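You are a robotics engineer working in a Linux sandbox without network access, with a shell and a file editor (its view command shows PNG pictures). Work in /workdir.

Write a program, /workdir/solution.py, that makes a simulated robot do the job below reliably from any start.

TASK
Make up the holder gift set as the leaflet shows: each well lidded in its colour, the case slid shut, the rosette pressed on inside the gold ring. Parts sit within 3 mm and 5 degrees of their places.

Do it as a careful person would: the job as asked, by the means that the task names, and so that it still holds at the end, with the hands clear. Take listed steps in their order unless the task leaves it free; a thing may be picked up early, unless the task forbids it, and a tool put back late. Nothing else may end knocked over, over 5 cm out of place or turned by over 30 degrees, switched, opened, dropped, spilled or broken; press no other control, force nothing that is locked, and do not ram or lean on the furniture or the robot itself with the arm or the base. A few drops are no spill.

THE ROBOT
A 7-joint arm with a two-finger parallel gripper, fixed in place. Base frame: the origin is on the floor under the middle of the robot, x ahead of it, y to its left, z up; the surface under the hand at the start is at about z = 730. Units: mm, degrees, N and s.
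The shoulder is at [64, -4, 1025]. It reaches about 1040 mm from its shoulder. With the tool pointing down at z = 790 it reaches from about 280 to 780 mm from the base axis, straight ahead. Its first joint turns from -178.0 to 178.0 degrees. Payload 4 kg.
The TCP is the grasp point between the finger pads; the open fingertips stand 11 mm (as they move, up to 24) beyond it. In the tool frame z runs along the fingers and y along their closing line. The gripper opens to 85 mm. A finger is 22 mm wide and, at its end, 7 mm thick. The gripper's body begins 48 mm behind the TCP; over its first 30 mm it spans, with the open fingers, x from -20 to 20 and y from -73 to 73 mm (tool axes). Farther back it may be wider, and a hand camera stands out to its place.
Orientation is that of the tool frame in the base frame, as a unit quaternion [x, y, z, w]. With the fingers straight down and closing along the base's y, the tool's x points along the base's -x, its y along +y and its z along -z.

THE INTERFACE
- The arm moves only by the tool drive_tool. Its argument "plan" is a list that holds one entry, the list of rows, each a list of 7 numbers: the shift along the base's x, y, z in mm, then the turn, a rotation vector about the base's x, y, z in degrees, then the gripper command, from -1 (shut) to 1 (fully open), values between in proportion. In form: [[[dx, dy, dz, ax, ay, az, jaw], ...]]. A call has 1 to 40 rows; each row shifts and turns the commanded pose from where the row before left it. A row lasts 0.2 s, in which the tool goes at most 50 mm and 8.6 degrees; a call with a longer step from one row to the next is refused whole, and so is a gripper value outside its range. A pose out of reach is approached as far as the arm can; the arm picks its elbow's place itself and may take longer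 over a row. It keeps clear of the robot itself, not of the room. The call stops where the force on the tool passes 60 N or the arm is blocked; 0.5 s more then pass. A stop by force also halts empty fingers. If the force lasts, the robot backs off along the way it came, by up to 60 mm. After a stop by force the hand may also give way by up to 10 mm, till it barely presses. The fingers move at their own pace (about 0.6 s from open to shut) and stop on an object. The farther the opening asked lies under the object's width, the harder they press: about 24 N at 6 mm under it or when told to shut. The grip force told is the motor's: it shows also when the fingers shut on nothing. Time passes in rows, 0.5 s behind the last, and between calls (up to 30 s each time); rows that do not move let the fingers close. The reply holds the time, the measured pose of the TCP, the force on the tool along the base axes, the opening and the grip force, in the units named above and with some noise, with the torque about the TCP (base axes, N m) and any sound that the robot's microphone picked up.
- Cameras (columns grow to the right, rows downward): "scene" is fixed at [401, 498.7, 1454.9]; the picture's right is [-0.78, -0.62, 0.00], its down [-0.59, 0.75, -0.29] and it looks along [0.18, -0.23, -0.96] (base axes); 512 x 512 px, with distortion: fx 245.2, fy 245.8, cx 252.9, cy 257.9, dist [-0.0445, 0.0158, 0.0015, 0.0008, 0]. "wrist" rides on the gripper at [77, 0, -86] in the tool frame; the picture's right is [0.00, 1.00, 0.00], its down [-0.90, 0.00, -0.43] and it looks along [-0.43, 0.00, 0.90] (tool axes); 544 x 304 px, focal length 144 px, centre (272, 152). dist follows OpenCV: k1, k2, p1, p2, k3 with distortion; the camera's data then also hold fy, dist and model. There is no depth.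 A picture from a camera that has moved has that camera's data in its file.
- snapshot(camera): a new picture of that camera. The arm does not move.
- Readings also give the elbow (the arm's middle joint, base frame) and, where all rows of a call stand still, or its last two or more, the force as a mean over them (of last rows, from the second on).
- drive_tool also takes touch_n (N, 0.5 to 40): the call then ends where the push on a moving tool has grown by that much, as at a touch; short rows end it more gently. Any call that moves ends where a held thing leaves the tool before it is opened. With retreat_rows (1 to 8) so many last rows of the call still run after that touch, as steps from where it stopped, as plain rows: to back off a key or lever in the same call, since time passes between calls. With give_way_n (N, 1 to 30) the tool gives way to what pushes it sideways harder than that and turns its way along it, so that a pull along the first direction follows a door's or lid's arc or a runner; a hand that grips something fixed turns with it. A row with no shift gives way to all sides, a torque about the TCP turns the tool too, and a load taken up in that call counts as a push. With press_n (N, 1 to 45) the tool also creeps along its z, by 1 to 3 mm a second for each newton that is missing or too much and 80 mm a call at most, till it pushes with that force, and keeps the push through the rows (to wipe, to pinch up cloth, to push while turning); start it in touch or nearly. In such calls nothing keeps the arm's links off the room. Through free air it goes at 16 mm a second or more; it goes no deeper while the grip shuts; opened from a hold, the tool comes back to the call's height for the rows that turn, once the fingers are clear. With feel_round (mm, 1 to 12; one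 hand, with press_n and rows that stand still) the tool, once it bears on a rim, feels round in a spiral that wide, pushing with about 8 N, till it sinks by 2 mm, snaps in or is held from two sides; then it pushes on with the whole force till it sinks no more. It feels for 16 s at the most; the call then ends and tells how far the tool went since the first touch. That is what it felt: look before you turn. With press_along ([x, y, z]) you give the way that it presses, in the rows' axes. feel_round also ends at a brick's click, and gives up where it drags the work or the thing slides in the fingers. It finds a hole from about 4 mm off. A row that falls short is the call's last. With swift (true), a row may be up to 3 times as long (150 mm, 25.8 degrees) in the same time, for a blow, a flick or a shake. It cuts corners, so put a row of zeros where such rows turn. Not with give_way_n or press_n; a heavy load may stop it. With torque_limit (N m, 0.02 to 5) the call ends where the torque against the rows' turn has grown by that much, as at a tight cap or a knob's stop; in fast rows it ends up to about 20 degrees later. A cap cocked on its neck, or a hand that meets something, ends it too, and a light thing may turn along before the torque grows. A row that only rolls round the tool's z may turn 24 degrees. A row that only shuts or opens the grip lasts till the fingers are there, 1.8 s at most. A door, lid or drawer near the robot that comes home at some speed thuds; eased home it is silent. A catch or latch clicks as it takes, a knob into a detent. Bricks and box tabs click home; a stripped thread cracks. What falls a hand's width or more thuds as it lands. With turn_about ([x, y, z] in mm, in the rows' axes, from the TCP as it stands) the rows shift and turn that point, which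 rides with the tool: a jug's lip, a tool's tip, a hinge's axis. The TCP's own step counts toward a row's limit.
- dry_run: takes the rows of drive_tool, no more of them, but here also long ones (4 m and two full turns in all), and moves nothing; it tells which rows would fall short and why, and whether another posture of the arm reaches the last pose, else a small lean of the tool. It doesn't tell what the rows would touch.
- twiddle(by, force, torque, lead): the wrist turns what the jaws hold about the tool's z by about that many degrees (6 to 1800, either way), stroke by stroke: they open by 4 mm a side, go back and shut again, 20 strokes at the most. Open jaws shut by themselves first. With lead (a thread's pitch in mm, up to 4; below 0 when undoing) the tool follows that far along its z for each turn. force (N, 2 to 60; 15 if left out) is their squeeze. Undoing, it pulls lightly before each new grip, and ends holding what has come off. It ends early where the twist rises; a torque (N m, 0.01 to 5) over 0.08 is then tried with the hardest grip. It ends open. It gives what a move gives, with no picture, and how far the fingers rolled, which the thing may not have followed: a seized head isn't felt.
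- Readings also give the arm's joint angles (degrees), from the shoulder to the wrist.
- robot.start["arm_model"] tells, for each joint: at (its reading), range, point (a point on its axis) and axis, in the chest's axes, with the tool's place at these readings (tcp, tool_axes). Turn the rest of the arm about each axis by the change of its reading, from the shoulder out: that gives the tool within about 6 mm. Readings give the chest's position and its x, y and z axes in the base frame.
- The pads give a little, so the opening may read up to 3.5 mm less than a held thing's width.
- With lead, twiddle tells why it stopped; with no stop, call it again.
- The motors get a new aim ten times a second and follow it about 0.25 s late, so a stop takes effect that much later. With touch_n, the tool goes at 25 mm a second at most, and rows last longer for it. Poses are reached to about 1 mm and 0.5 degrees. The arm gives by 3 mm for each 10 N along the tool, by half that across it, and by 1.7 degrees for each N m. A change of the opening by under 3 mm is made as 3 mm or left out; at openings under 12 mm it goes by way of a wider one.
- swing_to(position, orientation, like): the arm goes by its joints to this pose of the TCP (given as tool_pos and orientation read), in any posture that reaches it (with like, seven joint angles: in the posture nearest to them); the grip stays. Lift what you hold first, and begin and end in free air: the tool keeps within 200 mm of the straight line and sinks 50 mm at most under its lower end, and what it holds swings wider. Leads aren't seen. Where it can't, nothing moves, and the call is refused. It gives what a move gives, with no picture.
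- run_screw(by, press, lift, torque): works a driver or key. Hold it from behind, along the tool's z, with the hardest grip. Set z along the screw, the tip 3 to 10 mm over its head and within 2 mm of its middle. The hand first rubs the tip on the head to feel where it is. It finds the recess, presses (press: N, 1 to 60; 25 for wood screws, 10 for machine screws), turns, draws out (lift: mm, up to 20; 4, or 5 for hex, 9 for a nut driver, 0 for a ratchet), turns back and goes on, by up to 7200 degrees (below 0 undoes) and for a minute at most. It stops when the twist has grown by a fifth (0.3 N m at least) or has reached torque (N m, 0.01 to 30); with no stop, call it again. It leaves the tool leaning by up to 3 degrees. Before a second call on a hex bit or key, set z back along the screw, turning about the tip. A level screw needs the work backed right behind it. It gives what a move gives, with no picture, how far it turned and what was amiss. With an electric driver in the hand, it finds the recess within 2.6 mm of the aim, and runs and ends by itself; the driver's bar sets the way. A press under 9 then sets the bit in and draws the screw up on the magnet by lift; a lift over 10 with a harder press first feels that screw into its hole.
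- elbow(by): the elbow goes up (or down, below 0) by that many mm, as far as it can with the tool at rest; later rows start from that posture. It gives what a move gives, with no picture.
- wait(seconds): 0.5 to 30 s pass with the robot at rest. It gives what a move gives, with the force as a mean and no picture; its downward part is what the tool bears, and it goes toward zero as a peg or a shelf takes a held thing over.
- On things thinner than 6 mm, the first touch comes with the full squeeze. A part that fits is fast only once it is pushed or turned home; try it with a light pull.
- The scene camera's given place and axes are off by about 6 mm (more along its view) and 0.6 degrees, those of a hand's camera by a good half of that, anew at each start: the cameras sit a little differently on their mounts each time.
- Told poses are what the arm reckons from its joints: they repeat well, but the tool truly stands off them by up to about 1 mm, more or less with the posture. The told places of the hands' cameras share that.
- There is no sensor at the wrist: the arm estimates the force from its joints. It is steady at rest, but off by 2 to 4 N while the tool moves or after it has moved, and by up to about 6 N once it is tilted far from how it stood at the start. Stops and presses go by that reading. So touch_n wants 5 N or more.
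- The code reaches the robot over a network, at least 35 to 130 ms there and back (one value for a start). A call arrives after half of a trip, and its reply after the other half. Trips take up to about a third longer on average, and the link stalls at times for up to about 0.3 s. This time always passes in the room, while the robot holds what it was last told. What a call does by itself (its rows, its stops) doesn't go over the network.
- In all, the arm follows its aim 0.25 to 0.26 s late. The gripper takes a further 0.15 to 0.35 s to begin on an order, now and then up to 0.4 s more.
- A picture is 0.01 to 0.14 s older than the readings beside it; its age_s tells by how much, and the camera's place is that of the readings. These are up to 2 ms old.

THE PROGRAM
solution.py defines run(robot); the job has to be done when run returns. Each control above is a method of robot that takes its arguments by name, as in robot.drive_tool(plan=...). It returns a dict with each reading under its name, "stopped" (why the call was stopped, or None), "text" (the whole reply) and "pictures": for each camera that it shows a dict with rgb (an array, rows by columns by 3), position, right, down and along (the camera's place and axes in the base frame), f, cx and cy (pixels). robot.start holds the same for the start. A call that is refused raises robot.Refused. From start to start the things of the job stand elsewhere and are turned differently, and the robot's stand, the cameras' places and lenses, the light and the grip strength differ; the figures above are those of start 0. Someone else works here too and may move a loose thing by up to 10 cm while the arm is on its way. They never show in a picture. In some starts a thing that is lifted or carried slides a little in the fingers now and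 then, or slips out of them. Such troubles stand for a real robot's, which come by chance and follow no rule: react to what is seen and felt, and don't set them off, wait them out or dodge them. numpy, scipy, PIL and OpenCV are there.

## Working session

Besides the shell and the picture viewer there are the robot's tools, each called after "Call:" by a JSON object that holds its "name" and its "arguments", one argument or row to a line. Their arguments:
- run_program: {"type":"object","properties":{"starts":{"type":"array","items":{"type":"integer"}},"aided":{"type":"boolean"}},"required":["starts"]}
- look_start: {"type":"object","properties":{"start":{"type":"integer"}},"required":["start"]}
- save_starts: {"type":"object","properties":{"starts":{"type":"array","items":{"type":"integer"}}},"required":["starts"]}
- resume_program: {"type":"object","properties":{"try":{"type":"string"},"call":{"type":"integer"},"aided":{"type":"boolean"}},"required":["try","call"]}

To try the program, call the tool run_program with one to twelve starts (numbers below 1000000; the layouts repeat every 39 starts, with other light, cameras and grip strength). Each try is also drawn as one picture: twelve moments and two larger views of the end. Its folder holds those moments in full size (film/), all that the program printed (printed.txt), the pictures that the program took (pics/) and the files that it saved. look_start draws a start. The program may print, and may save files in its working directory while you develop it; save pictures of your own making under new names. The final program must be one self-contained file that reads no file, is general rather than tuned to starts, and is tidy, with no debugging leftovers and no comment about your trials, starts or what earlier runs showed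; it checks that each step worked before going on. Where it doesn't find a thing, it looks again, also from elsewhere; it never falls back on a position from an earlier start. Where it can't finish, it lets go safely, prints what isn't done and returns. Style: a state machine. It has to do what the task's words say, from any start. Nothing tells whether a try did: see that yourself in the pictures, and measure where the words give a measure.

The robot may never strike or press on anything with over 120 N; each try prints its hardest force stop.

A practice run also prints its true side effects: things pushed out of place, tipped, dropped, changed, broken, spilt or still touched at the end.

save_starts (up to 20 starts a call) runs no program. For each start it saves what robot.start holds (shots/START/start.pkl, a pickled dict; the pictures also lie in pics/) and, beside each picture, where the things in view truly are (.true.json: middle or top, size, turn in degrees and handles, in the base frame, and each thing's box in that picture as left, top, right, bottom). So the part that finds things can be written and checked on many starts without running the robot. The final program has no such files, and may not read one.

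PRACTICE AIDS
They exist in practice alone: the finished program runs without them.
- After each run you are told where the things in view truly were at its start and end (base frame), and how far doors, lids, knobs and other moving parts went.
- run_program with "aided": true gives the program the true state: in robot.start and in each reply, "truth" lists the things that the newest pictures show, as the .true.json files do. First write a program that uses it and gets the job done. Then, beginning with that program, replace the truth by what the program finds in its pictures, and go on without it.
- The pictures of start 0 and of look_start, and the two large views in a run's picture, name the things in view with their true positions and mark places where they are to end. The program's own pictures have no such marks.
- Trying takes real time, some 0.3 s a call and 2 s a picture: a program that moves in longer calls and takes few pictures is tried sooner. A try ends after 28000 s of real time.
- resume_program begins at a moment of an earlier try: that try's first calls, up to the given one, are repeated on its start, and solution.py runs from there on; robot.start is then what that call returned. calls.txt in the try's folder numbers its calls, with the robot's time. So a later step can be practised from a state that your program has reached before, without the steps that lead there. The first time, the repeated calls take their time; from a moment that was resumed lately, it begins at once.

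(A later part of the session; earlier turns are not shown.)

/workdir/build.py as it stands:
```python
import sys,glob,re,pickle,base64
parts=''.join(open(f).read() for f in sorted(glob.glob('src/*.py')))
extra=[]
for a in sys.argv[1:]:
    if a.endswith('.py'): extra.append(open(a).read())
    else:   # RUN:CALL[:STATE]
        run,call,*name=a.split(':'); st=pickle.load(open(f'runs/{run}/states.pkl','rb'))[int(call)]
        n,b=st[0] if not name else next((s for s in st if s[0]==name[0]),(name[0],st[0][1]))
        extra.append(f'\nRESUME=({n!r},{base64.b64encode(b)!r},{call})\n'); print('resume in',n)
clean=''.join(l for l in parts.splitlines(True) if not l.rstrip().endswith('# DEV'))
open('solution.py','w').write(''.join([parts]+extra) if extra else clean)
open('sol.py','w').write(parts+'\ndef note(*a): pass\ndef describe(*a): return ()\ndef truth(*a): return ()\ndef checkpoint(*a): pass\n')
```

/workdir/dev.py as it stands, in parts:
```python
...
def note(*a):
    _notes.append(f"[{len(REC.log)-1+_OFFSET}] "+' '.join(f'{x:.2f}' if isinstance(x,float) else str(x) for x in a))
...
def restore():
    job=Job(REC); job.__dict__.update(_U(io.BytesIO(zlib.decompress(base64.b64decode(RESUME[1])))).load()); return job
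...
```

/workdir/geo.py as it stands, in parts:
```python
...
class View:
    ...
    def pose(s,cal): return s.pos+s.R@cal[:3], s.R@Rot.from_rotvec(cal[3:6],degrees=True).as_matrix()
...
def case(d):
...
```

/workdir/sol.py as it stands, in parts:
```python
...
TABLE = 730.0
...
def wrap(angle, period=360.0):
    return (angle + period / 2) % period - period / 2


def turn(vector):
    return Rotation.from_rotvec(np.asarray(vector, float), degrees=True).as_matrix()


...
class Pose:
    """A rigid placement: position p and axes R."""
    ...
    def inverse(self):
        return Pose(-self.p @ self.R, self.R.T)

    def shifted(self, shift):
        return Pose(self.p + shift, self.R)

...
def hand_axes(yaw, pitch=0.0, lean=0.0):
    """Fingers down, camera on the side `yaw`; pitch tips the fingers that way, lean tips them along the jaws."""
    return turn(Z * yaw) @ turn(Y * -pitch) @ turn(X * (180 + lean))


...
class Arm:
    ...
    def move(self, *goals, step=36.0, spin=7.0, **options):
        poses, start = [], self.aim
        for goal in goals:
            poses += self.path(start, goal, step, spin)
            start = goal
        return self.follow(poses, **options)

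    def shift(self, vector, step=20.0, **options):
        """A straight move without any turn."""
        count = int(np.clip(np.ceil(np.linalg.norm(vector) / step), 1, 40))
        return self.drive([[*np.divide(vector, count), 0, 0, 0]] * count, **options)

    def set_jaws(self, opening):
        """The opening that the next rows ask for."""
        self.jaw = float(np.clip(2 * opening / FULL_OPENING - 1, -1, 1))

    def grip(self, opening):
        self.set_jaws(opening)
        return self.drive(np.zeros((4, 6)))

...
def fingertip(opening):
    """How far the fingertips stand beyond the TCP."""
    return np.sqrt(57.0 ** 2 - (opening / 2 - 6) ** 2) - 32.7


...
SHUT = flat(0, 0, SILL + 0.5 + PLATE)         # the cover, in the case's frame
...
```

View /workdir/view/v.png

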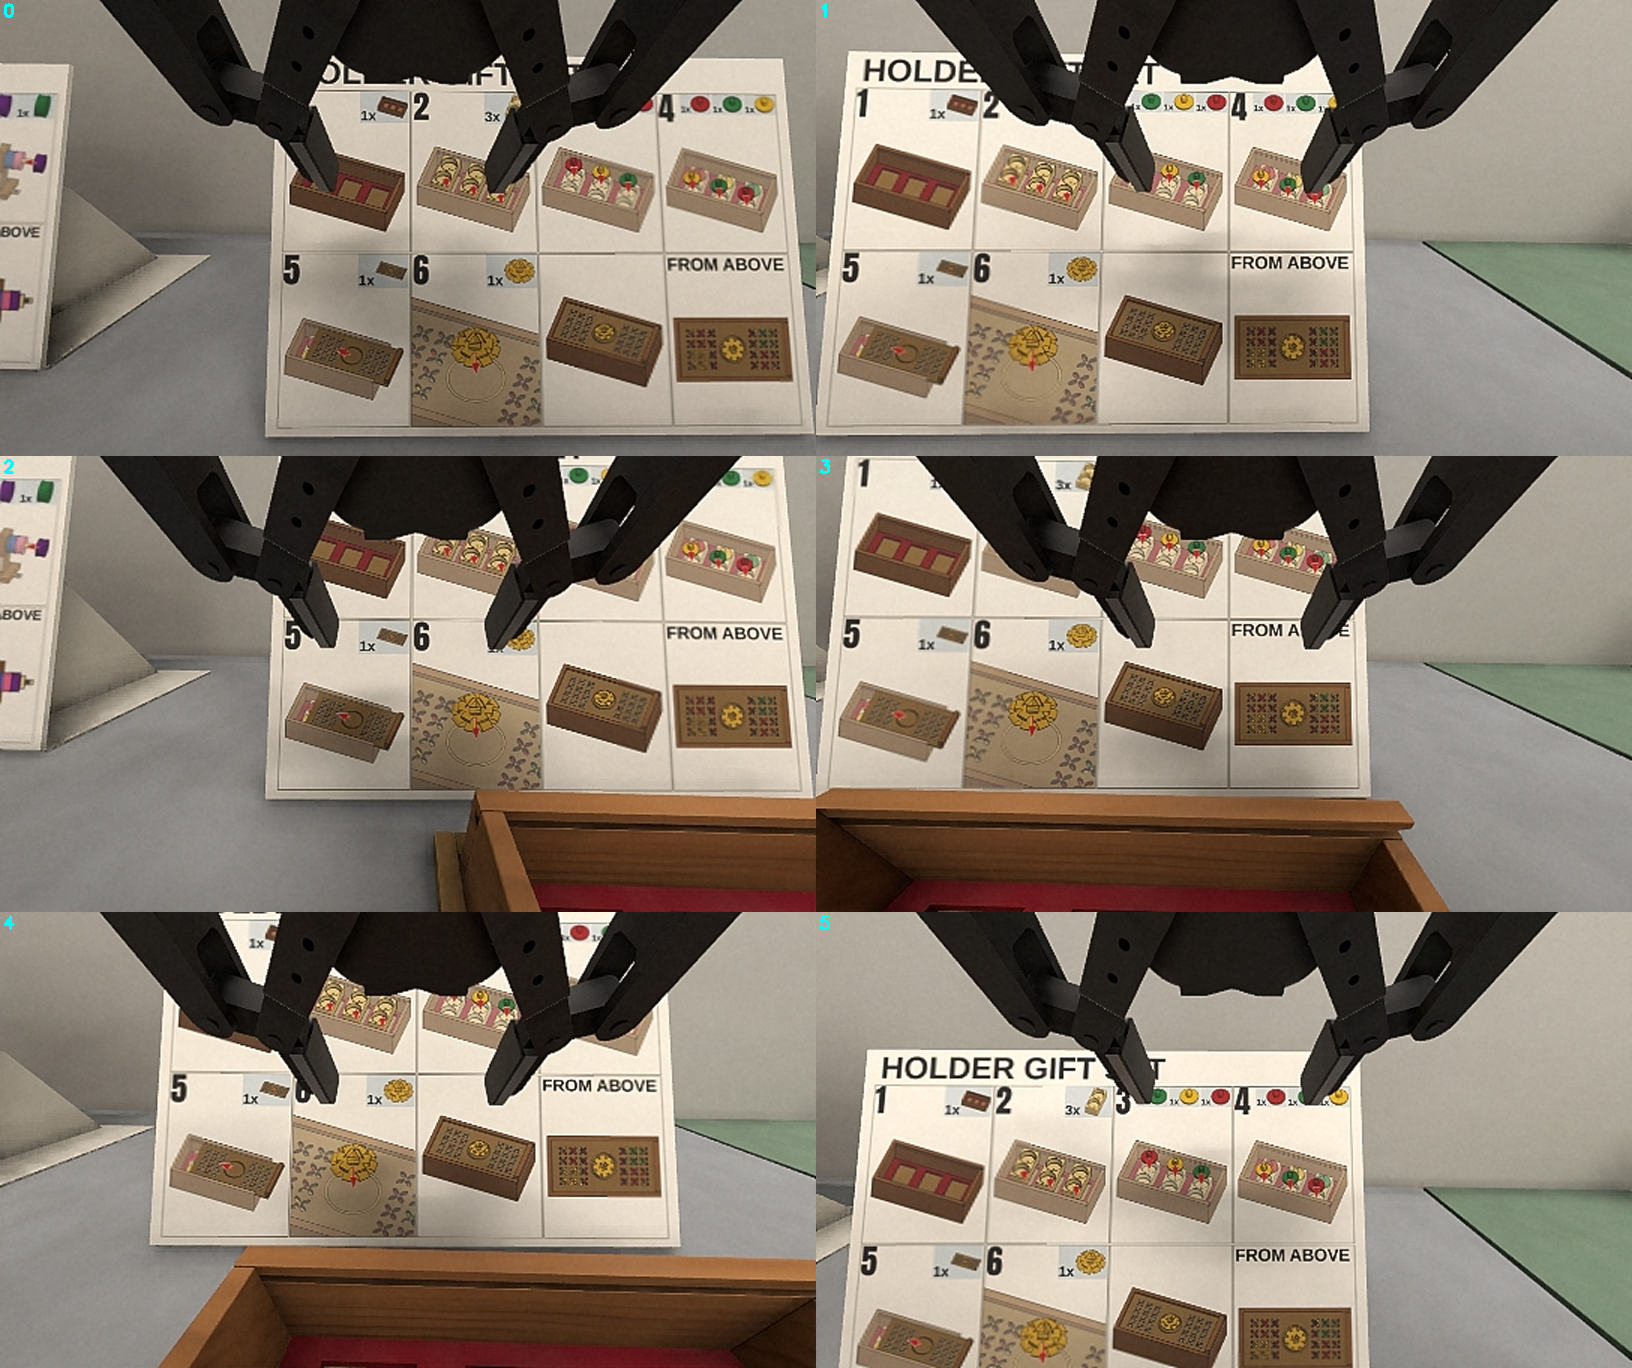

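```bash
cd /workdir && cat > exp13.py <<'E'

def main(r):
    job=restore(); arm=job.arm; F=job.bench.case.pose
    def get(name): return [t for t in r.log[-1][2]['truth'] if name in t['name']][0]
    r.snapshot(camera='wrist')
    def tr():
        t=get('rosette'); ring=F.inverse()(get('slid')['centre'])-(4.6,0,0)
        return (F.inverse()(t['centre'])-ring)[:2],t['tilt'],wrap(t['yaw']+45),'ring',ring[:2]
    def ring(): return (F.inverse()(get('slid')['centre'])-(4.6,0,0))*(1,1,0)+Z*SHUT.p[2]
    def squeeze(yaw,by=0):
        a=F@Pose(ring()+Z*(3+fingertip(39)),hand_axes(yaw)); arm.set_jaws(54)
        arm.move(arm.aim.shifted(Z*max(0,TABLE+125-arm.aim.p[2])),a.shifted(Z*30)); r.snapshot(camera='wrist'); arm.move(a,step=6)
        arm.grip(43); arm.grip(37.5); note('  squeezed',arm.opening,arm.squeeze,*tr())
        if by: arm.move(Pose(a.p,turn(Z*by)@a.R),spin=4)
        arm.grip(50); note('  free',*tr()); arm.shift(Z*30)
    def probe(sign):
        c=ring(); way=X*sign; op=12
        arm.set_jaws(op); a=F@Pose(c-way*33+Z*(3+fingertip(op)),hand_axes(0))
        arm.move(arm.aim.shifted(Z*max(0,TABLE+125-arm.aim.p[2])),a.shifted(Z*30)); r.snapshot(camera='wrist'); arm.move(a,step=6)
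        arm.shift(F.R@way*8,1); o=r.wait(seconds=0.5); note('  probe',F.inverse()(arm.pose.p),F.R.T@o['wrist_force'],*tr())
        arm.shift(F.R@way*-8); arm.shift(Z*30)
    def press(f):
        arm.set_jaws(0); top=F@Pose(ring()+Z*(21+fingertip(0)),hand_axes(90))
        arm.move(top.shifted(Z*15)); arm.move(top.shifted(Z*3),step=5); arm.press(f,30); note('press',f,arm.pose.p-top.p,arm.force,*tr()); arm.shift(Z*20)
    for goal in (180,135,90,45,0):
        now=tr()[2]; y0=90+wrap(now+22.5-90,45)
        squeeze(y0-90); now=tr()[2]; by=wrap(goal-now); y0=90+wrap(now+22.5-90-by/2*0,45)
        squeeze(y0,by); squeeze(22.5); squeeze(112.5); press(14); probe(-1)
E
python3 build.py dev.py 042_start1:255 exp13.py
```

```text
resume in choose
```

Call:
{"name": "resume_program", "arguments": {
  "try": "042_start1",
  "call": 255,
  "aided": true
}}

```text
start 1: the program ran to its end; ended at 821 s after 202 calls; force stops 0; side effects: none; picture: runs/049_start1/film.png
truly, at the start (base frame, mm): waxed holder block middle [335.0, 411.0, 746.0], turned 48.0 degrees; waxed holder block middle [423.0, 553.0, 746.0], turned -149.0 degrees; waxed holder block middle [365.0, 302.0, 746.0], turned -152.0 degrees; knobbed lid middle [404.0, 210.0, 743.0], turned -68.0 degrees; knobbed lid middle [642.0, 130.0, 743.0], turned -174.0 degrees; knobbed lid middle [528.0, 185.0, 743.0], turned -56.0 degrees; knobbed lid middle [433.0, 450.0, 743.0], turned 154.0 degrees; knobbed lid middle [705.0, 194.0, 743.0], turned 51.0 degrees; knobbed lid middle [520.0, 49.0, 743.0], turned 55.0 degrees; sliding fretwork lid middle [713.0, 10.0, 748.0], turned -136.0 degrees; stick-on rosette middle [164.0, 426.0, 740.0], turned -107.0 degrees
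truly, at the end (base frame, mm): waxed holder block middle [609.0, 271.0, 752.0], turned -135.0 degrees; waxed holder block middle [559.0, 320.0, 752.0], turned -135.0 degrees; knobbed lid middle [525.0, 383.0, 775.0], turned -54.0 degrees; knobbed lid middle [494.0, 353.0, 775.0], turned 154.0 degrees; knobbed lid middle [625.0, 286.0, 775.0], turned 66.0 degrees; knobbed lid middle [595.0, 256.0, 775.0], turned 85.0 degrees; sliding fretwork lid middle [563.0, 316.0, 802.0], turned -45.0 degrees; stick-on rosette middle [560.0, 321.0, 806.0], turned 144.0 degrees; presentation case middle [559.0, 320.0, 766.0], turned -45.0 degrees; leaflet middle [803.0, 411.0, 863.0], turned -49.0 degrees
```

```bash
cd /workdir && cat runs/049*/notes.txt | sed 's/  */ /g'
```

```text
[261] squeezed 37.60 0.40 [ 3.2 -0. ] 0 -162.00 ring [-1.9 0.7]
[262] free [ 3.2 -0. ] 0 -162.00 ring [-1.9 0.7]
[268] squeezed 38.00 0.10 [-0.4 0.7] 0 -162.00 ring [-1.9 0.7]
[270] free [-0.4 0.7] 0 -162.00 ring [-1.2 -0.1]
[276] squeezed 37.30 3.90 [-0.4 0.7] 0 -162.00 ring [-1.2 -0.1]
[277] free [-0.4 0.7] 0 -162.00 ring [-1.2 -0.1]
[283] squeezed 38.30 2.10 [-0.4 0.7] 0 -162.00 ring [-1.2 -0.1]
[284] free [-0.4 0.7] 0 -162.00 ring [-1.2 -0.1]
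[288] press 14 [ 1. -0.1 -1.1] [-3.7 -1.6 13.2] [ 0.4 -0. ] 0 -162.00 ring [-1.9 0.7]
[294] probe [22.9 0.7 92.8] [-0.4 -0.1 0.1] [-5.3 -0. ] 0 -164.00 ring [-1.9 0.7]
[301] squeezed 37.60 0.00 [-5.3 1.4] 0 -165.00 ring [-1.9 0.7]
[302] free [-5.3 1.4] 0 -165.00 ring [-1.9 0.7]
[308] squeezed 37.60 0.20 [-2.5 -0. ] 0 -164.00 ring [-0.5 0.7]
[310] free [-2.5 1.4] 0 -165.00 ring [ 0.2 -0. ]
[316] squeezed 38.00 0.50 [-2.5 1.4] 0 -165.00 ring [ 0.2 -1.5]
[317] free [-2.5 1.4] 0 -165.00 ring [ 0.2 -1.5]
[323] squeezed 38.30 0.90 [-1.8 0.7] 0 -165.00 ring [ 1.6 -0. ]
[324] free [-1.8 0.7] 0 -165.00 ring [ 1.6 -0. ]
[328] press 14 [ 0.6 0.4 -1.2] [-1.4 -2.5 14.5] [-1.8 0.7] 0 -165.00 ring [ 1.6 -0. ]
[334] probe [26.7 0.3 94.1] [-0.2 -0.6 0.1] [-2.5 -0. ] 0 -165.00 ring [ 0.2 -0. ]
[341] squeezed 37.60 0.10 [-1.8 0.7] 0 -165.00 ring [ 0.2 -0. ]
[342] free [-1.8 0.7] 0 -165.00 ring [ 0.2 -0. ]
[348] squeezed 37.60 0.20 [-1.8 0.7] 0 -165.00 ring [ 1.6 -0. ]
[350] free [-1.1 1.4] 0 -170.00 ring [ 1.6 -0. ]
[356] squeezed 37.60 0.10 [-1.1 -0. ] 0 -170.00 ring [ 1.6 -0. ]
[357] free [-1.1 -0. ] 0 -170.00 ring [ 1.6 -0. ]
[363] squeezed 38.00 0.30 [-1.8 0.7] 0 -170.00 ring [ 3. -0.]
[364] free [-1.8 0.7] 0 -170.00 ring [ 3. -0.]
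[368] press 14 [ 0.8 0.3 -1.2] [-2.8 -2.6 13.8] [-1.1 -0. ] 0 -170.00 ring [2.3 0.7]
[374] probe [26.8 1.5 93.8] [ 0.1 -0.6 0.4] [-1.1 -0. ] 0 -170.00 ring [-0.5 0.7]
[381] squeezed 38.00 0.10 [-1.1 -0. ] 0 -170.00 ring [-0.5 0.7]
[382] free [-1.1 -0. ] 0 -170.00 ring [-0.5 0.7]
[388] squeezed 38.00 0.00 [-0.4 0.7] 0 -170.00 ring [-0.5 0.7]
[390] free [-0.4 2.1] 0 -171.00 ring [-0.5 0.7]
[396] squeezed 38.00 0.10 [-1.8 2.1] 0 -171.00 ring [ 0.2 -0. ]
[397] free [-1.8 2.1] 0 -171.00 ring [ 0.2 -0. ]
[403] squeezed 38.00 0.10 [-0.4 2.1] 0 -171.00 ring [ 0.2 -0. ]
[404] free [-0.4 2.1] 0 -171.00 ring [ 0.2 -0. ]
[408] press 14 [ 0.9 0.4 -1.2] [-3.1 -1.8 14. ] [-1.8 2.1] 0 -171.00 ring [0.9 0.7]
[414] probe [26.5 1.1 94.4] [ 2. -0.4 0.7] [-0.4 2.1] 0 -171.00 ring [-1.2 -0.1]
[421] squeezed 37.60 0.10 [-1.1 1.4] 0 -171.00 ring [-1.2 -0.1]
[422] free [-1.1 1.4] 0 -171.00 ring [-1.2 -0.1]
[428] squeezed 37.60 0.00 [-0.4 2.1] 0 -171.00 ring [-1.2 -0.1]
[431] free [-1.8 2.1] 0 -171.00 ring [ 0.9 -0.8]
[437] squeezed 38.00 1.10 [-1.1 1.4] 0 -171.00 ring [ 0.9 -0.8]
[438] free [-1.1 1.4] 0 -171.00 ring [ 0.9 -0.8]
[444] squeezed 38.00 1.50 [-1.1 1.4] 0 -171.00 ring [ 1.6 -0. ]
[445] free [-1.1 1.4] 0 -171.00 ring [ 1.6 -0. ]
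[449] press 14 [ 0.7 0.3 -1.3] [-1.5 -0.9 14.3] [-1.1 1.4] 0 -171.00 ring [ 1.6 -0. ]
[455] probe [26.8 -0. 93.5] [0.1 0. 0.4] [-1.1 1.4] 0 -171.00 ring [-0.5 -0.8]
```

```bash
cd /workdir; ls; wc -l src/*
```

```text
build.py
c13.py
cols.py
dev.py
dv.py
ed.py
exp1.py
exp10.py
exp11.py
exp12.py
exp13.py
exp2.py
exp3.py
exp4.py
exp5.py
exp6.py
exp7.py
exp8.py
exp9.py
fit1.pkl
fit1.py
fit2.pkl
fit2.py
geo.py
lay.py
leaf.py
lib0.py
mont.py
pics
rp.py
runs
shots
sm.py
sol.py
solution.py
src
src_v1
start0
t1.py
t10.py
t11.py
t2.py
t3.py
t4.py
t5.py
t6.py
t7.py
t8.py
t9.py
tr.py
view
vw.py
   34 src/a_head.py
   92 src/b_geom.py
   98 src/c_arm.py
  201 src/d_shapes.py
  192 src/e_sight.py
  172 src/f_find.py
  229 src/g_plan.py
  585 src/h_job.py
 1603 total
```

```bash
cd /workdir; cat src/h_job.py
```

```text
# ---------------------------------------------------------------- the job

FAR_ROW, NEAR_ROW = ("red", "yellow", "green"), ("yellow", "green", "red")     # from the closed end, as in the leaflet
TRAVEL = TABLE + 135.0
MAX_TRIES = 14                                # for one step
DETOUR = 400.0                                # the cost of putting a part down to take it anew
SLIPS = ((0, 0), (4, 0), (0, 9), (0, -9), (4, 9), (4, -9), (8, 0))       # how a part may sag and swing in the fingers
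GOOD_HOLD = {BLOCK: 0.75, COVER: 0.62, **dict.fromkeys(LIDS.values(), 0.6)}
SHUT = flat(0, 0, SILL + 0.5 + PLATE)         # the cover, in the case's frame
MOUTH = SHUT @ Pose((243.0, 0.0, 2.4))        # the cover in front of the grooves, which flare there
LOOKOUTS = ((280, -110), (0, -110), (-280, -110), (-220, 40), (0, 50), (220, 40), (-400, -60), (400, -60), (-150, -200), (120, -200))


class Step:
    """One part that has to go to one place, which is given in the case's frame."""

    def __init__(self, name, kind, place, base=None):
        self.name, self.kind, self.place, self.base = name, kind, place, base
        self.result = None
        self.tries = 0


def leaflet_steps():
    blocks = [Step(f"block in pocket {k + 1}", BLOCK, flat(x, 0, FLOOR, 90)) for k, x in enumerate(POCKETS)]
    lids = [Step(f"{colour} lid on the {row} well of block {k + 1}", LIDS[colour],
                 flat(POCKETS[k], y, FLOOR + BLOCK_SIZE[2] - PLUG), blocks[k])
            for row, y, colours in (("far", WELL, FAR_ROW), ("near", -WELL, NEAR_ROW)) for k, colour in enumerate(colours)]
    cover = Step("case slid shut", COVER, SHUT)
    return blocks + lids + [cover, Step("rosette pressed on", ROSETTE, SHUT, cover)]


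class GiveUp(Exception):
    """The job can't be finished."""


class Lost(Exception):
    """The part has left the fingers."""


class Job:
    """The state machine.  Each state is a method that does its work and returns the next state."""

    def __init__(self, robot):
        self.robot, self.arm, self.eye = robot, Arm(robot), Eye()
        self.steps = leaflet_steps()
        self.bench = self.step = self.target = self.goal = None
        self.hold = None              # the hand's pose in the frame of the part
        self.laden = self.mending = False

    def run(self):
        state = self.find_case
        while state:
            checkpoint(self, state)  # DEV
            try:
                state = state()
            except Lost:
                state = self.recover
            except (GiveUp, self.robot.Refused) as trouble:
                print("Stopped:", trouble)
                state = None if state == self.finish else self.finish
        for step in self.steps:
            if not step.result:
                print("Not done:", step.name)

    # ---- moving and looking

    def look(self, margin=4):
        picture = self.robot.snapshot(camera="wrist")["pictures"]["wrist"]
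        view = View(picture, self.eye, self.arm.opening, margin)
        return view

    def check_grip(self):
        if self.laden and (self.arm.opening < HANDLES[self.step.kind].width - 5 or self.arm.squeeze < 1):
            self.laden = False
            raise Lost

    def go(self, *goals, **options):
        """A move through free air, which has to end at the last goal with the load still in the fingers."""
        for _ in range(3):
            arrived = self.arm.move(*goals, **options)
            self.check_grip()
            if arrived:
                return
            goals = goals[int(np.argmin([np.linalg.norm(goal.p - self.arm.pose.p) for goal in goals])):]
        raise GiveUp("the arm is blocked")

    def rise(self, height):
        self.go(within_reach(self.arm.aim.shifted(Z * height)), step=max(8.0, height / 5))

    def travel(self, goal, height=TRAVEL):
        """Up, across and down; from and to the back of the table by way of the case's line."""
        def lifted(pose):
            return within_reach(pose.shifted(Z * max(height - pose.p[2], 0)))

        def drawn_in(pose, limit):
            return pose.shifted(-frame.R[:, 1] * max(frame.inverse()(pose.p)[1] - limit, 0))

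        frame, ends = self.bench.frame, [lifted(self.arm.aim), lifted(goal)]
        if self.laden and self.step.kind is COVER and abs(wrap(ends[1].yaw - ends[0].yaw)) > 20:
            pivot = drawn_in(ends[0], -190)          # the long cover turns far from the leaflet
            between = [pivot, within_reach(Pose(pivot.p, goal.R))]
        else:
            between = [drawn_in(end, 20) for end in ends] if gap(ends[0].p, ends[1].p) > 80 else []
        way = [ends[0], *between, ends[1]]
        way = [pose for pose, last in zip(way, [self.arm.aim] + way) if np.abs(pose.p - last.p).max() > 2 or pose.yaw != last.yaw]
        self.go(*way, goal)

    def look_from(self, x, y, height, pitch=0.0):
        """A picture with the camera over a spot of the bench."""
        frame = self.bench.frame
        self.travel(camera_over(frame((x, y, height)), frame.yaw + 90, pitch))
        return self.look()

    def look_at(self, point, height):
        """A picture from as nearly above the point as the arm and the leaflets allow."""
        x, y, _ = self.bench.frame.inverse()(point)
        for back in range(0, 200, 25):
            hand = camera_over(self.bench.frame((x, max(y, -170) - back, height)), self.bench.frame.yaw + 90)
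            if crowding(hand, FULL_OPENING, self.solids()) == 0:
                break
        self.travel(hand, min(TRAVEL, hand.p[2]))
        return self.look()

    def ease(self, hand):
        self.go(hand, step=6, spin=2)

    def lower(self, depth, force=7):
        """Down until the hand or its load bears on something."""
        self.arm.shift(Z * -depth, 1.0, touch_n=force)

    def let_go(self):
        self.laden = False
        self.arm.grip(HANDLES[self.step.kind].release)
        self.rise(28)

    # ---- what is known

    def placed(self, but=None):
        return [solid for step in self.steps if step.result and step is not but for solid in step.result.solids]

    def solids(self, but=None):
        return self.bench.solids(but) + self.placed()

    def place_of(self, step):
        """Where the step's part belongs, given how the part below it has come to lie."""
        place = self.bench.case.pose @ step.place
        if step.base and step.base.result:
            ideal, actual = self.bench.case.pose @ step.base.place, step.base.result.pose
            actual = flat(*actual.p[:2], ideal.p[2], ideal.yaw + wrap(actual.yaw - ideal.yaw, 180))
            place = actual @ ideal.inverse() @ place
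        return place

    def goals(self):
        """The poses at which the carried part may arrive."""
        kind, place = self.step.kind, self.place_of(self.step)
        if kind is COVER:
            return [self.bench.case.pose @ MOUTH]
        if kind is ROSETTE:       # tipped, so that its far rim lands together with the lower fingertip
            return [place @ flat(0, 0, 2.7, yaw + 22.5) @ Pose(R=turn(X * -8)) for yaw in range(0, 360, 45)]
        if self.step is self.steps[0]:       # tipped, so that the fingers clear the end wall
            place = place @ Pose(Z * 1.6, turn(X * 4))
        return [place @ flat(0, 0, 0, yaw) for yaw in range(0, 360, kind.period or 15)]

    def plan(self, thing):
        solids, goals = self.solids(thing), self.goals()

        def onward(hold):
            return DETOUR if leans(hold) and thing.kind is not ROSETTE else min(plan_put(thing.kind, hold, goals, solids)[0], DETOUR)

        return plan_take(thing, solids, onward)

    def case_shift(self, views, blockers):
        """How the case shows in these views, relative to where it is known to be."""
        known = self.bench.case
        seen = refine(known, views, (1.5, 1.5, 0.7, 0, 0, 0.4), (3, 2, 2), blockers)
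        note("  case", seen.score, *describe(known.pose, known.pose, seen.pose))  # DEV
        return seen.pose @ known.pose.inverse() if seen.score > 0.3 else Pose()

    def held(self, view):
        """The part as it lies in the fingers, which may have squared it up or let it slide."""
        kind = self.step.kind
        pads = view.hand @ Pose(Z * (fingertip(HANDLES[kind].width) - 6))
        known = pads.inverse() @ view.hand @ self.hold.inverse()
        upright = known.R[:, 2]
        squared = np.cross(Y, upright) * np.degrees(np.arcsin(upright[1])) / np.hypot(upright[0], upright[2])
        changes = [Pose()] + [Pose(known.R[:, 2] * -sag, turn(Y * swing) @ turn(squared)) for sag, swing in SLIPS]
        best = Thing(kind, pads @ known, 0.0)
        for number, change in enumerate(changes):
            if number > 1 and (best.score > GOOD_HOLD[kind] or not kind.period):
                break
            part = Thing(kind, pads @ change @ known)
            if kind is COVER:
                part = refine(part, [view], (2, 0.7, 2, 3, 3, 1.5), (7, 5, 4), outline=COVER.face, pivot=pads)
                part = refine(part, [view], (3, 0.7, 2, 1.5, 4, 1.5), (3, 2, 2, 1.5), pivot=pads)
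            elif kind is BLOCK:
                part = refine(part, [view], (3, 0.7, 2, 1.5, 4, 1.5), (5, 4, 3, 2, 2), pivot=pads)
            else:
                part = refine(part, [view], (3, 0.5, 0, 0, 0, 0), (5, 4, 3, 2, 2), outline=kind.in_hand, pivot=pads)
            if part.score > max(best.score + 0.03, 0.6 * GOOD_HOLD[kind]):
                best = part
        note("  held", kind.name, best.score, number, *describe(pads, pads @ known, best.pose), self.arm.opening, *truth(best))  # DEV
        self.hold = best.pose.inverse() @ view.hand
        return best

    # ---- states: getting to know the table

    def find_case(self):
        arm = self.arm
        self.rise(max(0, 1040 - arm.pose.p[2]))
        middle = float(np.clip(bearing(arm.pose.p), 25, 45))
        for sweep in (0, -30, 30, -60, 60, -90, 90):
            arm.unwind(Pose(SHOULDER + turn(Z * (middle + sweep)) @ (470, 0, 0), hand_axes(middle + sweep, 15)))
            view = self.look()
            case = find_case(view)
            if case:
                self.eye.grey = view.grey
                self.bench = Bench(case)
                return self.calibrate
        raise GiveUp("the case is not to be seen")

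    def calibrate(self):
        frame, views = self.bench.frame, []
        for spot, yaw, pitch in (((0, -70, 190), 90, 20), ((-40, -50, 140), 10, 0), ((50, -70, 150), 170, 0), ((0, -40, 125), 90, 12)):
            self.travel(within_reach(frame @ Pose(spot, hand_axes(yaw, pitch))), TABLE + 125)
            views.append(self.look())
        case, mount = max((calibrate(self.bench.case.turned(yaw), views) for yaw in (0, 180)), key=lambda fit: fit[0].score)
        note("case", case.pose.p.round(2).tolist(), case.pose.yaw, case.score, mount.round(3).tolist(), *truth(case))  # DEV
        if case.score < 0.45:
            raise GiveUp("the case doesn't look as it should")
        self.eye.mount, self.bench = mount, Bench(case)
        return self.survey

    def survey(self):
        self.arm.set_jaws(FULL_OPENING)
        views = [self.look_from(x, y, 370, 15) for x, y in LOOKOUTS[:3]]
        self.bench.chart(views)
        wanted = {step.kind for step in self.steps if not step.result}
        for view in views:
            self.bench.update(view, view.camera.p, 330, wanted)
        note("edge", self.bench.frame.inverse()(self.bench.edge.p)[1], [(t.kind.name, *self.bench.frame.inverse()(t.pose.p)[:2].round().tolist()) for t in self.bench.loose + self.bench.leaflets])  # DEV
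        return self.choose

    def choose(self):
        step = next((step for step in self.steps if not step.result), None)
        if step is None:
            return self.finish
        fresh, self.step = step is not self.step, step
        if fresh and step.kind is COVER:
            return self.survey
        step.tries += 1
        if step.tries > MAX_TRIES:
            raise GiveUp(f"no success with: {step.name}")
        things = [thing for thing in self.bench.loose if thing.kind is step.kind]
        if not things:
            return self.hunt
        if step.kind is ROSETTE:
            self.target = max(things, key=lambda thing: thing.score)
            return self.herd
        self.target = min(things, key=lambda thing: self.plan(thing)[0])
        return self.approach

    def hunt(self):
        """Look for the missing part from one spot after another, the nearest first."""
        here = self.bench.frame.inverse()(self.arm.pose.p)
        self.arm.set_jaws(FULL_OPENING)
        for x, y in sorted(LOOKOUTS, key=lambda spot: gap(here[:2], np.array(spot))):
            view = self.look_from(x, y, 290)
            if any(thing.kind is self.step.kind for thing in self.bench.update(view, view.camera.p, 280, [self.step.kind])):
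                return self.choose
        raise GiveUp(f"no {self.step.kind.name} is to be seen")

    def recover(self):
        """The part has slipped out: see where it has come to lie."""
        lost = self.arm.pose @ self.hold.inverse()
        note("  LOST at", self.bench.frame.inverse()(lost.p))  # DEV
        self.arm.grip(HANDLES[self.step.kind].release)
        self.rise(28)
        self.arm.set_jaws(FULL_OPENING)
        view = self.look_at(lost.p, 260)
        note("  lies", *truth(Thing(self.step.kind, lost)))  # DEV
        self.bench.update(view, lost.p, 200, {step.kind for step in self.steps if not step.result})
        return self.choose

    # ---- states: taking a part

    def sight_target(self, view):
        """Find the target again.  True if it still lies about where it was."""
        kind, old = self.step.kind, self.target
        found = [thing for thing in self.bench.update(view, old.pose.p, 130, [kind]) if thing.kind is kind]
        if not found:
            self.bench.forget(old)
            return False
        seen = self.target = min(found, key=lambda thing: gap(thing.pose.p, old.pose.p))
        if kind is BLOCK and abs(wrap(seen.pose.yaw - old.pose.yaw)) > 90:
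            seen.pose = seen.turned(180).pose
        note("  seen", kind.name, seen.score, self.bench.frame.inverse()(seen.pose.p), *truth(seen))  # DEV
        return gap(seen.pose.p, old.pose.p) < 10 and (kind is ROSETTE or abs(wrap(seen.pose.yaw - old.pose.yaw)) < 7)

    def approach(self):
        kind = self.step.kind
        cost, self.hold = self.plan(self.target)
        if self.hold is None:
            raise GiveUp(f"the {kind.name} lies where the fingers can't get at it")
        self.arm.set_jaws(HANDLES[kind].gape)
        self.travel(within_reach(self.target.pose @ self.hold @ Pose(Z * -70)))
        note(self.step.name, "cost", cost, "tip", 180 - self.hold.tilt, "lean", float(np.degrees(np.arcsin(self.hold.R[2, 1]))), "roll", roll_of(self.arm.pose))  # DEV
        return self.grasp if self.sight_target(self.look()) else self.choose

    def grasp(self):
        arm, handle = self.arm, HANDLES[self.step.kind]
        hand = self.target.pose @ self.hold
        self.go(hand @ Pose(Z * -32), step=20)
        arm.move(hand, step=5, touch_n=9)
        miss = np.linalg.norm(arm.pose.p - hand.p)
        note("  down", arm.pose.p - hand.p, arm.force)  # DEV
        if miss < 5:
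            self.hold = self.target.pose.inverse() @ arm.pose
            arm.grip(0)
            note("  grip", arm.opening, arm.squeeze, arm.force)  # DEV
            if -3.5 < arm.opening - handle.width < 7:
                self.bench.forget(self.target)
                self.laden = True
                return self.carry
            arm.grip(handle.gape)
        self.go(within_reach(hand @ Pose(Z * -70)), step=15)
        self.sight_target(self.look())
        return self.choose

    def carry(self):
        kind = self.step.kind
        self.rise(120 if kind is COVER else 25)
        part = self.held(self.look(1))
        _, self.goal = plan_put(kind, self.hold, self.goals(), self.solids())
        if self.goal is None or leans(self.hold) or self.mending:
            self.target = part
            return self.rest
        if kind is COVER:
            self.travel(self.goal.nudged([25, 0, 0, 0, 0, 0]) @ self.hold, TABLE + 160)
            return self.insert
        self.travel(within_reach(self.goal.shifted(Z * 20) @ self.hold))
        return self.seat

    def rest(self):
        """Put the part down on the table, to take it again in a way that suits its place."""
        kind, solids, goals = self.step.kind, self.solids(), self.goals()
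        later = sorted(((cost + plan_put(kind, hold, goals, solids)[0], hold) for cost, hold in HANDLES[kind].holds
                        if not leans(hold)), key=lambda option: option[0])[:4]
        _, pose = plan_rest(self.target, self.hold, later, self.bench, solids)
        if pose is None:
            raise GiveUp(f"there is no room to take the {kind.name} anew")
        note("  rest at", self.bench.frame.inverse()(pose.p), pose.yaw - self.bench.frame.yaw)  # DEV
        self.travel(within_reach(pose.shifted(Z * 20) @ self.hold), TABLE + 160)
        self.held(self.look(1))
        self.go(pose.shifted(Z * 10) @ self.hold, step=8, spin=3)
        self.lower(16)
        self.let_go()
        self.mending = False
        self.bench.loose.append(Thing(kind, pose))
        return self.choose

    # ---- states: blocks and lids

    def seat(self):
        arm = self.arm
        view = self.look(1)
        part = self.held(view)
        for solid in part.solids:
            view.block_out(solid, 3)
        hand = self.case_shift([view], self.placed()) @ self.goal @ self.hold
        self.ease(hand.shifted(Z * 10))
        self.lower(14, 6)
        note("  touch", arm.pose.p - hand.p, arm.force)  # DEV
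        if arm.pose.p[2] - hand.p[2] > 3:
            arm.press(9, 3, feel_round=4)
            note("  FELT", arm.pose.p - hand.p, arm.force)  # DEV
        elif self.step.base:
            arm.stir(1.8, 5)
            note("  stirred", arm.pose.p - hand.p, arm.force)  # DEV
        self.let_go()
        return self.inspect

    def inspect(self):
        """Check from two sides that the part sits in its place."""
        step, place = self.step, self.place_of(self.step)
        x = self.bench.frame.inverse()(place.p)[0]
        self.arm.set_jaws(60)
        views = [self.look_from(x + side, 20, 215) for side in (-40, 40)]
        shift = self.case_shift(views, self.placed())
        part = refine(Thing(step.kind, shift @ place), views, (3, 3, 3, 4, 4, 3 if step.kind.period else 0), (5, 4, 3, 2, 2),
                      self.bench.case.solids + self.placed())
        part.pose = shift.inverse() @ part.pose
        off = place.inverse() @ part.pose
        note("  result", part.score, off.p, turn_of(off.R), *truth(part))  # DEV
        if part.score > 0.55 and np.abs(off.p).max() < 3 and np.abs(turn_of(off.R)).max() < 4.5:
            step.result = part
            return self.choose
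        if part.score > 0.55:
            self.target = part
            return self.mend
        raise GiveUp("NOT SEATED")

    def mend(self):
        """Take a part that sits awry out again."""
        self.step.tries += 1
        _, self.hold = plan_take(self.target, self.solids())
        if self.hold is None or self.step.tries > MAX_TRIES:
            raise GiveUp(f"the {self.step.kind.name} sits awry, and can't be taken out")
        self.mending = True
        self.arm.set_jaws(HANDLES[self.step.kind].release)
        self.travel(within_reach(self.target.pose @ self.hold @ Pose(Z * -70)))
        return self.grasp

    # ---- states: the cover

    def insert(self):
        """Feed the cover's front edge into the grooves; if it meets wood, try again a little to the side."""
        arm, case = self.arm, self.bench.case.pose
        front = np.array([COVER_ENDS[0], 0, 0])
        self.held(self.look(1))
        for side, up in ((0, 0), (0, 1.8), (0, -1.8), (2, 0), (-2, 0), (2, 1.8), (-2, 1.8), (2, -1.8), (-2, -1.8), (0, 3.6), (0, -3.6)):
            goal = case @ Pose((0, side, up)) @ MOUTH
            self.go(goal @ self.hold, step=8, spin=2)
            for _ in range(3):
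                miss = goal(front) - self.held(self.look(1)).pose(front)
                note("  front", case.R.T @ miss)  # DEV
                if np.abs((case.R.T @ miss)[1:]).max() < 0.7:
                    break
                arm.shift(miss)
            entered = arm.shift(case.R @ (X * -24), 1.5, touch_n=6)
            note("  entered", entered, arm.force)  # DEV
            self.check_grip()
            if entered:
                return self.slide
            arm.shift(case.R @ (X * 10), 4)
        raise GiveUp("the cover doesn't go into its grooves")

    def slide(self):
        """Run the cover in until the grooves carry it."""
        arm, case = self.arm, self.bench.case.pose
        lip = np.array([LIP[0], 0, 0])
        for _ in range(4):
            at = case.inverse()(self.held(self.look(1)).pose(lip))
            note("  lip", at, arm.force)  # DEV
            arm.shift(case.R @ (0, np.clip(-at[1], -2, 2), np.clip(SHUT.p[2] + 0.5 - at[2], -3, 3)), 1)
            through = arm.shift(case.R @ (X * (LIP[0] + 100 - at[0])), 4, touch_n=10)
            self.check_grip()
            if through:
                break
        self.laden = False
        arm.grip(HANDLES[COVER].release)
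        arm.shift(Z * 2)
        return self.shut

    def shut(self):
        """With the jaws open around the lip, push the cover home; then look whether it is."""
        arm, case = self.arm, self.bench.case.pose
        way = case.inverse()((arm.pose @ self.hold.inverse()).p)[0]
        if arm.shift(case.R @ (X * -way), 5, touch_n=10):
            arm.shift(case.R @ (X * -14), 1.5, touch_n=10)
        note("  home", case.inverse()((arm.pose @ self.hold.inverse()).p), arm.force)  # DEV
        arm.shift(case.R @ (X * 5))
        self.rise(30)
        arm.set_jaws(60)
        view = self.look_from(0, 10, 250)
        shift = self.case_shift([view], [solid.placed(case @ SHUT) for solid in COVER.solids])
        cover = refine(Thing(COVER, shift @ case @ SHUT), [view], (4, 1, 1, 0.3, 0.3, 0.5), (4, 3, 2, 2), self.bench.case.solids)
        cover = match_fretwork(view, cover, 0)
        cover.pose = shift.inverse() @ cover.pose
        off = (case @ SHUT).inverse() @ cover.pose
        note("  result", cover.score, off.p, turn_of(off.R), *truth(cover))  # DEV
        if cover.score > 0.4 and np.abs(off.p).max() < 2:
            self.step.result = cover
            return self.choose
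        raise GiveUp("NOT SHUT")

    # ---- states: the rosette

    def herd(self):
        """Push the rosette one stretch nearer to the table's edge, or go on to take it there."""
        arm, bench = self.arm, self.bench
        arm.set_jaws(60)
        view = self.look_at(self.target.pose.p, 190)
        if not self.sight_target(view):
            return self.choose
        along, inset, _ = bench.edge.inverse()(self.target.pose.p)
        if inset < 130:
            edge = refine(Thing(EDGE, bench.edge @ Pose(X * along)), [view], (0, 5, 0, 0, 0, 1), (5, 4, 3, 2), self.target.solids)
            note("  edge", edge.score, *describe(bench.edge @ Pose(X * along), bench.edge @ Pose(X * along), edge.pose))  # DEV
            bench.edge = edge.pose if edge.score > 0.5 else bench.edge
            along, inset, _ = bench.edge.inverse()(self.target.pose.p)
        note("  inset", inset)  # DEV
        if inset < INSET + 3.5:
            self.target.pose = bench.edge @ flat(along, inset, 0)
            self.hold = self.plan(self.target)[1]
            if self.hold:
                return self.pinch
        hands = plan_herding(self.target, bench, bench.solids(self.target))
        if hands is None:
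            raise GiveUp("the rosette can't be brought to the table's edge")
        way = hands[1].p - hands[0].p
        note("  push", bench.frame.R.T @ way, "tip", 180 - hands[0].tilt)  # DEV
        arm.set_jaws(FORK)
        self.travel(within_reach(hands[0].shifted(Z * 32)), TABLE + 100)
        if arm.move(hands[0], step=5, touch_n=5):
            arm.shift(way, 6, touch_n=8)
            self.target.pose = self.target.pose.shifted(way * (1 - 16 / np.linalg.norm(way)))
            arm.shift(way * -8 / np.linalg.norm(way))
        self.rise(30)
        return self.choose

    def pinch(self):
        """Take the overhanging rosette, closing by steps until the squeeze is just enough."""
        arm, handle = self.arm, HANDLES[ROSETTE]
        hand = self.target.pose @ self.hold
        arm.set_jaws(handle.gape)
        self.travel(hand @ Pose(Z * -36), TABLE + 90)
        self.ease(hand @ Pose(Z * -30))
        if arm.move(hand, step=4, touch_n=5):
            asked = 44.5
            while asked > handle.width - 5:
                arm.grip(asked)
                note("  squeeze", asked, arm.opening, arm.squeeze)  # DEV
                if arm.squeeze > 2.6:
                    self.hold = self.target.pose.inverse() @ arm.pose
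                    self.bench.forget(self.target)
                    self.laden = True
                    return self.stick
                if arm.squeeze > 1:
                    more = (3.6 - arm.squeeze) / 1.2
                    arm.grip(asked + 3.2)
                    asked -= more
                else:
                    asked -= 3.2
        arm.grip(handle.gape)
        self.go(hand @ Pose(Z * -40), step=8)
        return self.choose

    def stick(self):
        arm = self.arm
        self.rise(14)
        _, goal = plan_put(ROSETTE, self.hold, self.goals(), self.bench.solids())
        self.go(arm.aim.shifted(self.bench.frame.R[:, 1] * 50), step=15)
        self.travel(goal.shifted(Z * 20) @ self.hold, TABLE + 115)
        view = self.look(1)
        note("  over", *truth(Thing(ROSETTE, view.hand @ self.hold.inverse())))  # DEV
        hand = goal @ self.hold
        self.ease(hand.shifted(Z * 7))
        self.lower(11, 5)
        note("  touch", arm.pose.p - hand.p, arm.force)  # DEV
        self.let_go()
        return self.press

    def press(self):
        arm, place = self.arm, self.place_of(self.step)
        arm.set_jaws(60)
        view = self.look_at(place.p, 215)
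        rosette = centre_rosette(view, Thing(ROSETTE, place))
        note("  result", place.inverse()(rosette.pose.p), *truth(rosette), "| place", *truth(Thing(ROSETTE, place)))  # DEV
        arm.set_jaws(0)
        axes = arm.pose.R
        top = Pose(place(Z * ROSETTE_SIZE[1]) + Z * 11 * abs(axes[2, 0]) - axes[:, 2] * fingertip(0), axes)
        self.travel(top.shifted(Z * 15), TABLE + 125)
        self.ease(top.shifted(Z * 3))
        arm.press(12, 18)
        note("  pressed", arm.pose.p - top.p, arm.force)  # DEV
        self.rise(25)
        arm.set_jaws(60)
        view = self.look_at(place.p, 215)
        rosette = centre_rosette(view, Thing(ROSETTE, place))
        note("  result", place.inverse()(rosette.pose.p), *truth(rosette), "| place", *truth(Thing(ROSETTE, place)))  # DEV
        self.step.result = rosette
        return self.choose

    def finish(self):
        """Leave nothing in the fingers, and the hand well above the table."""
        if self.laden:
            self.arm.shift(Z * (TABLE - self.arm.pose.p[2]), 5, touch_n=6)
            self.let_go()
        self.rise(max(0, TABLE + 220 - self.arm.pose.p[2]))


def run(robot):
    Job(robot).run()
```

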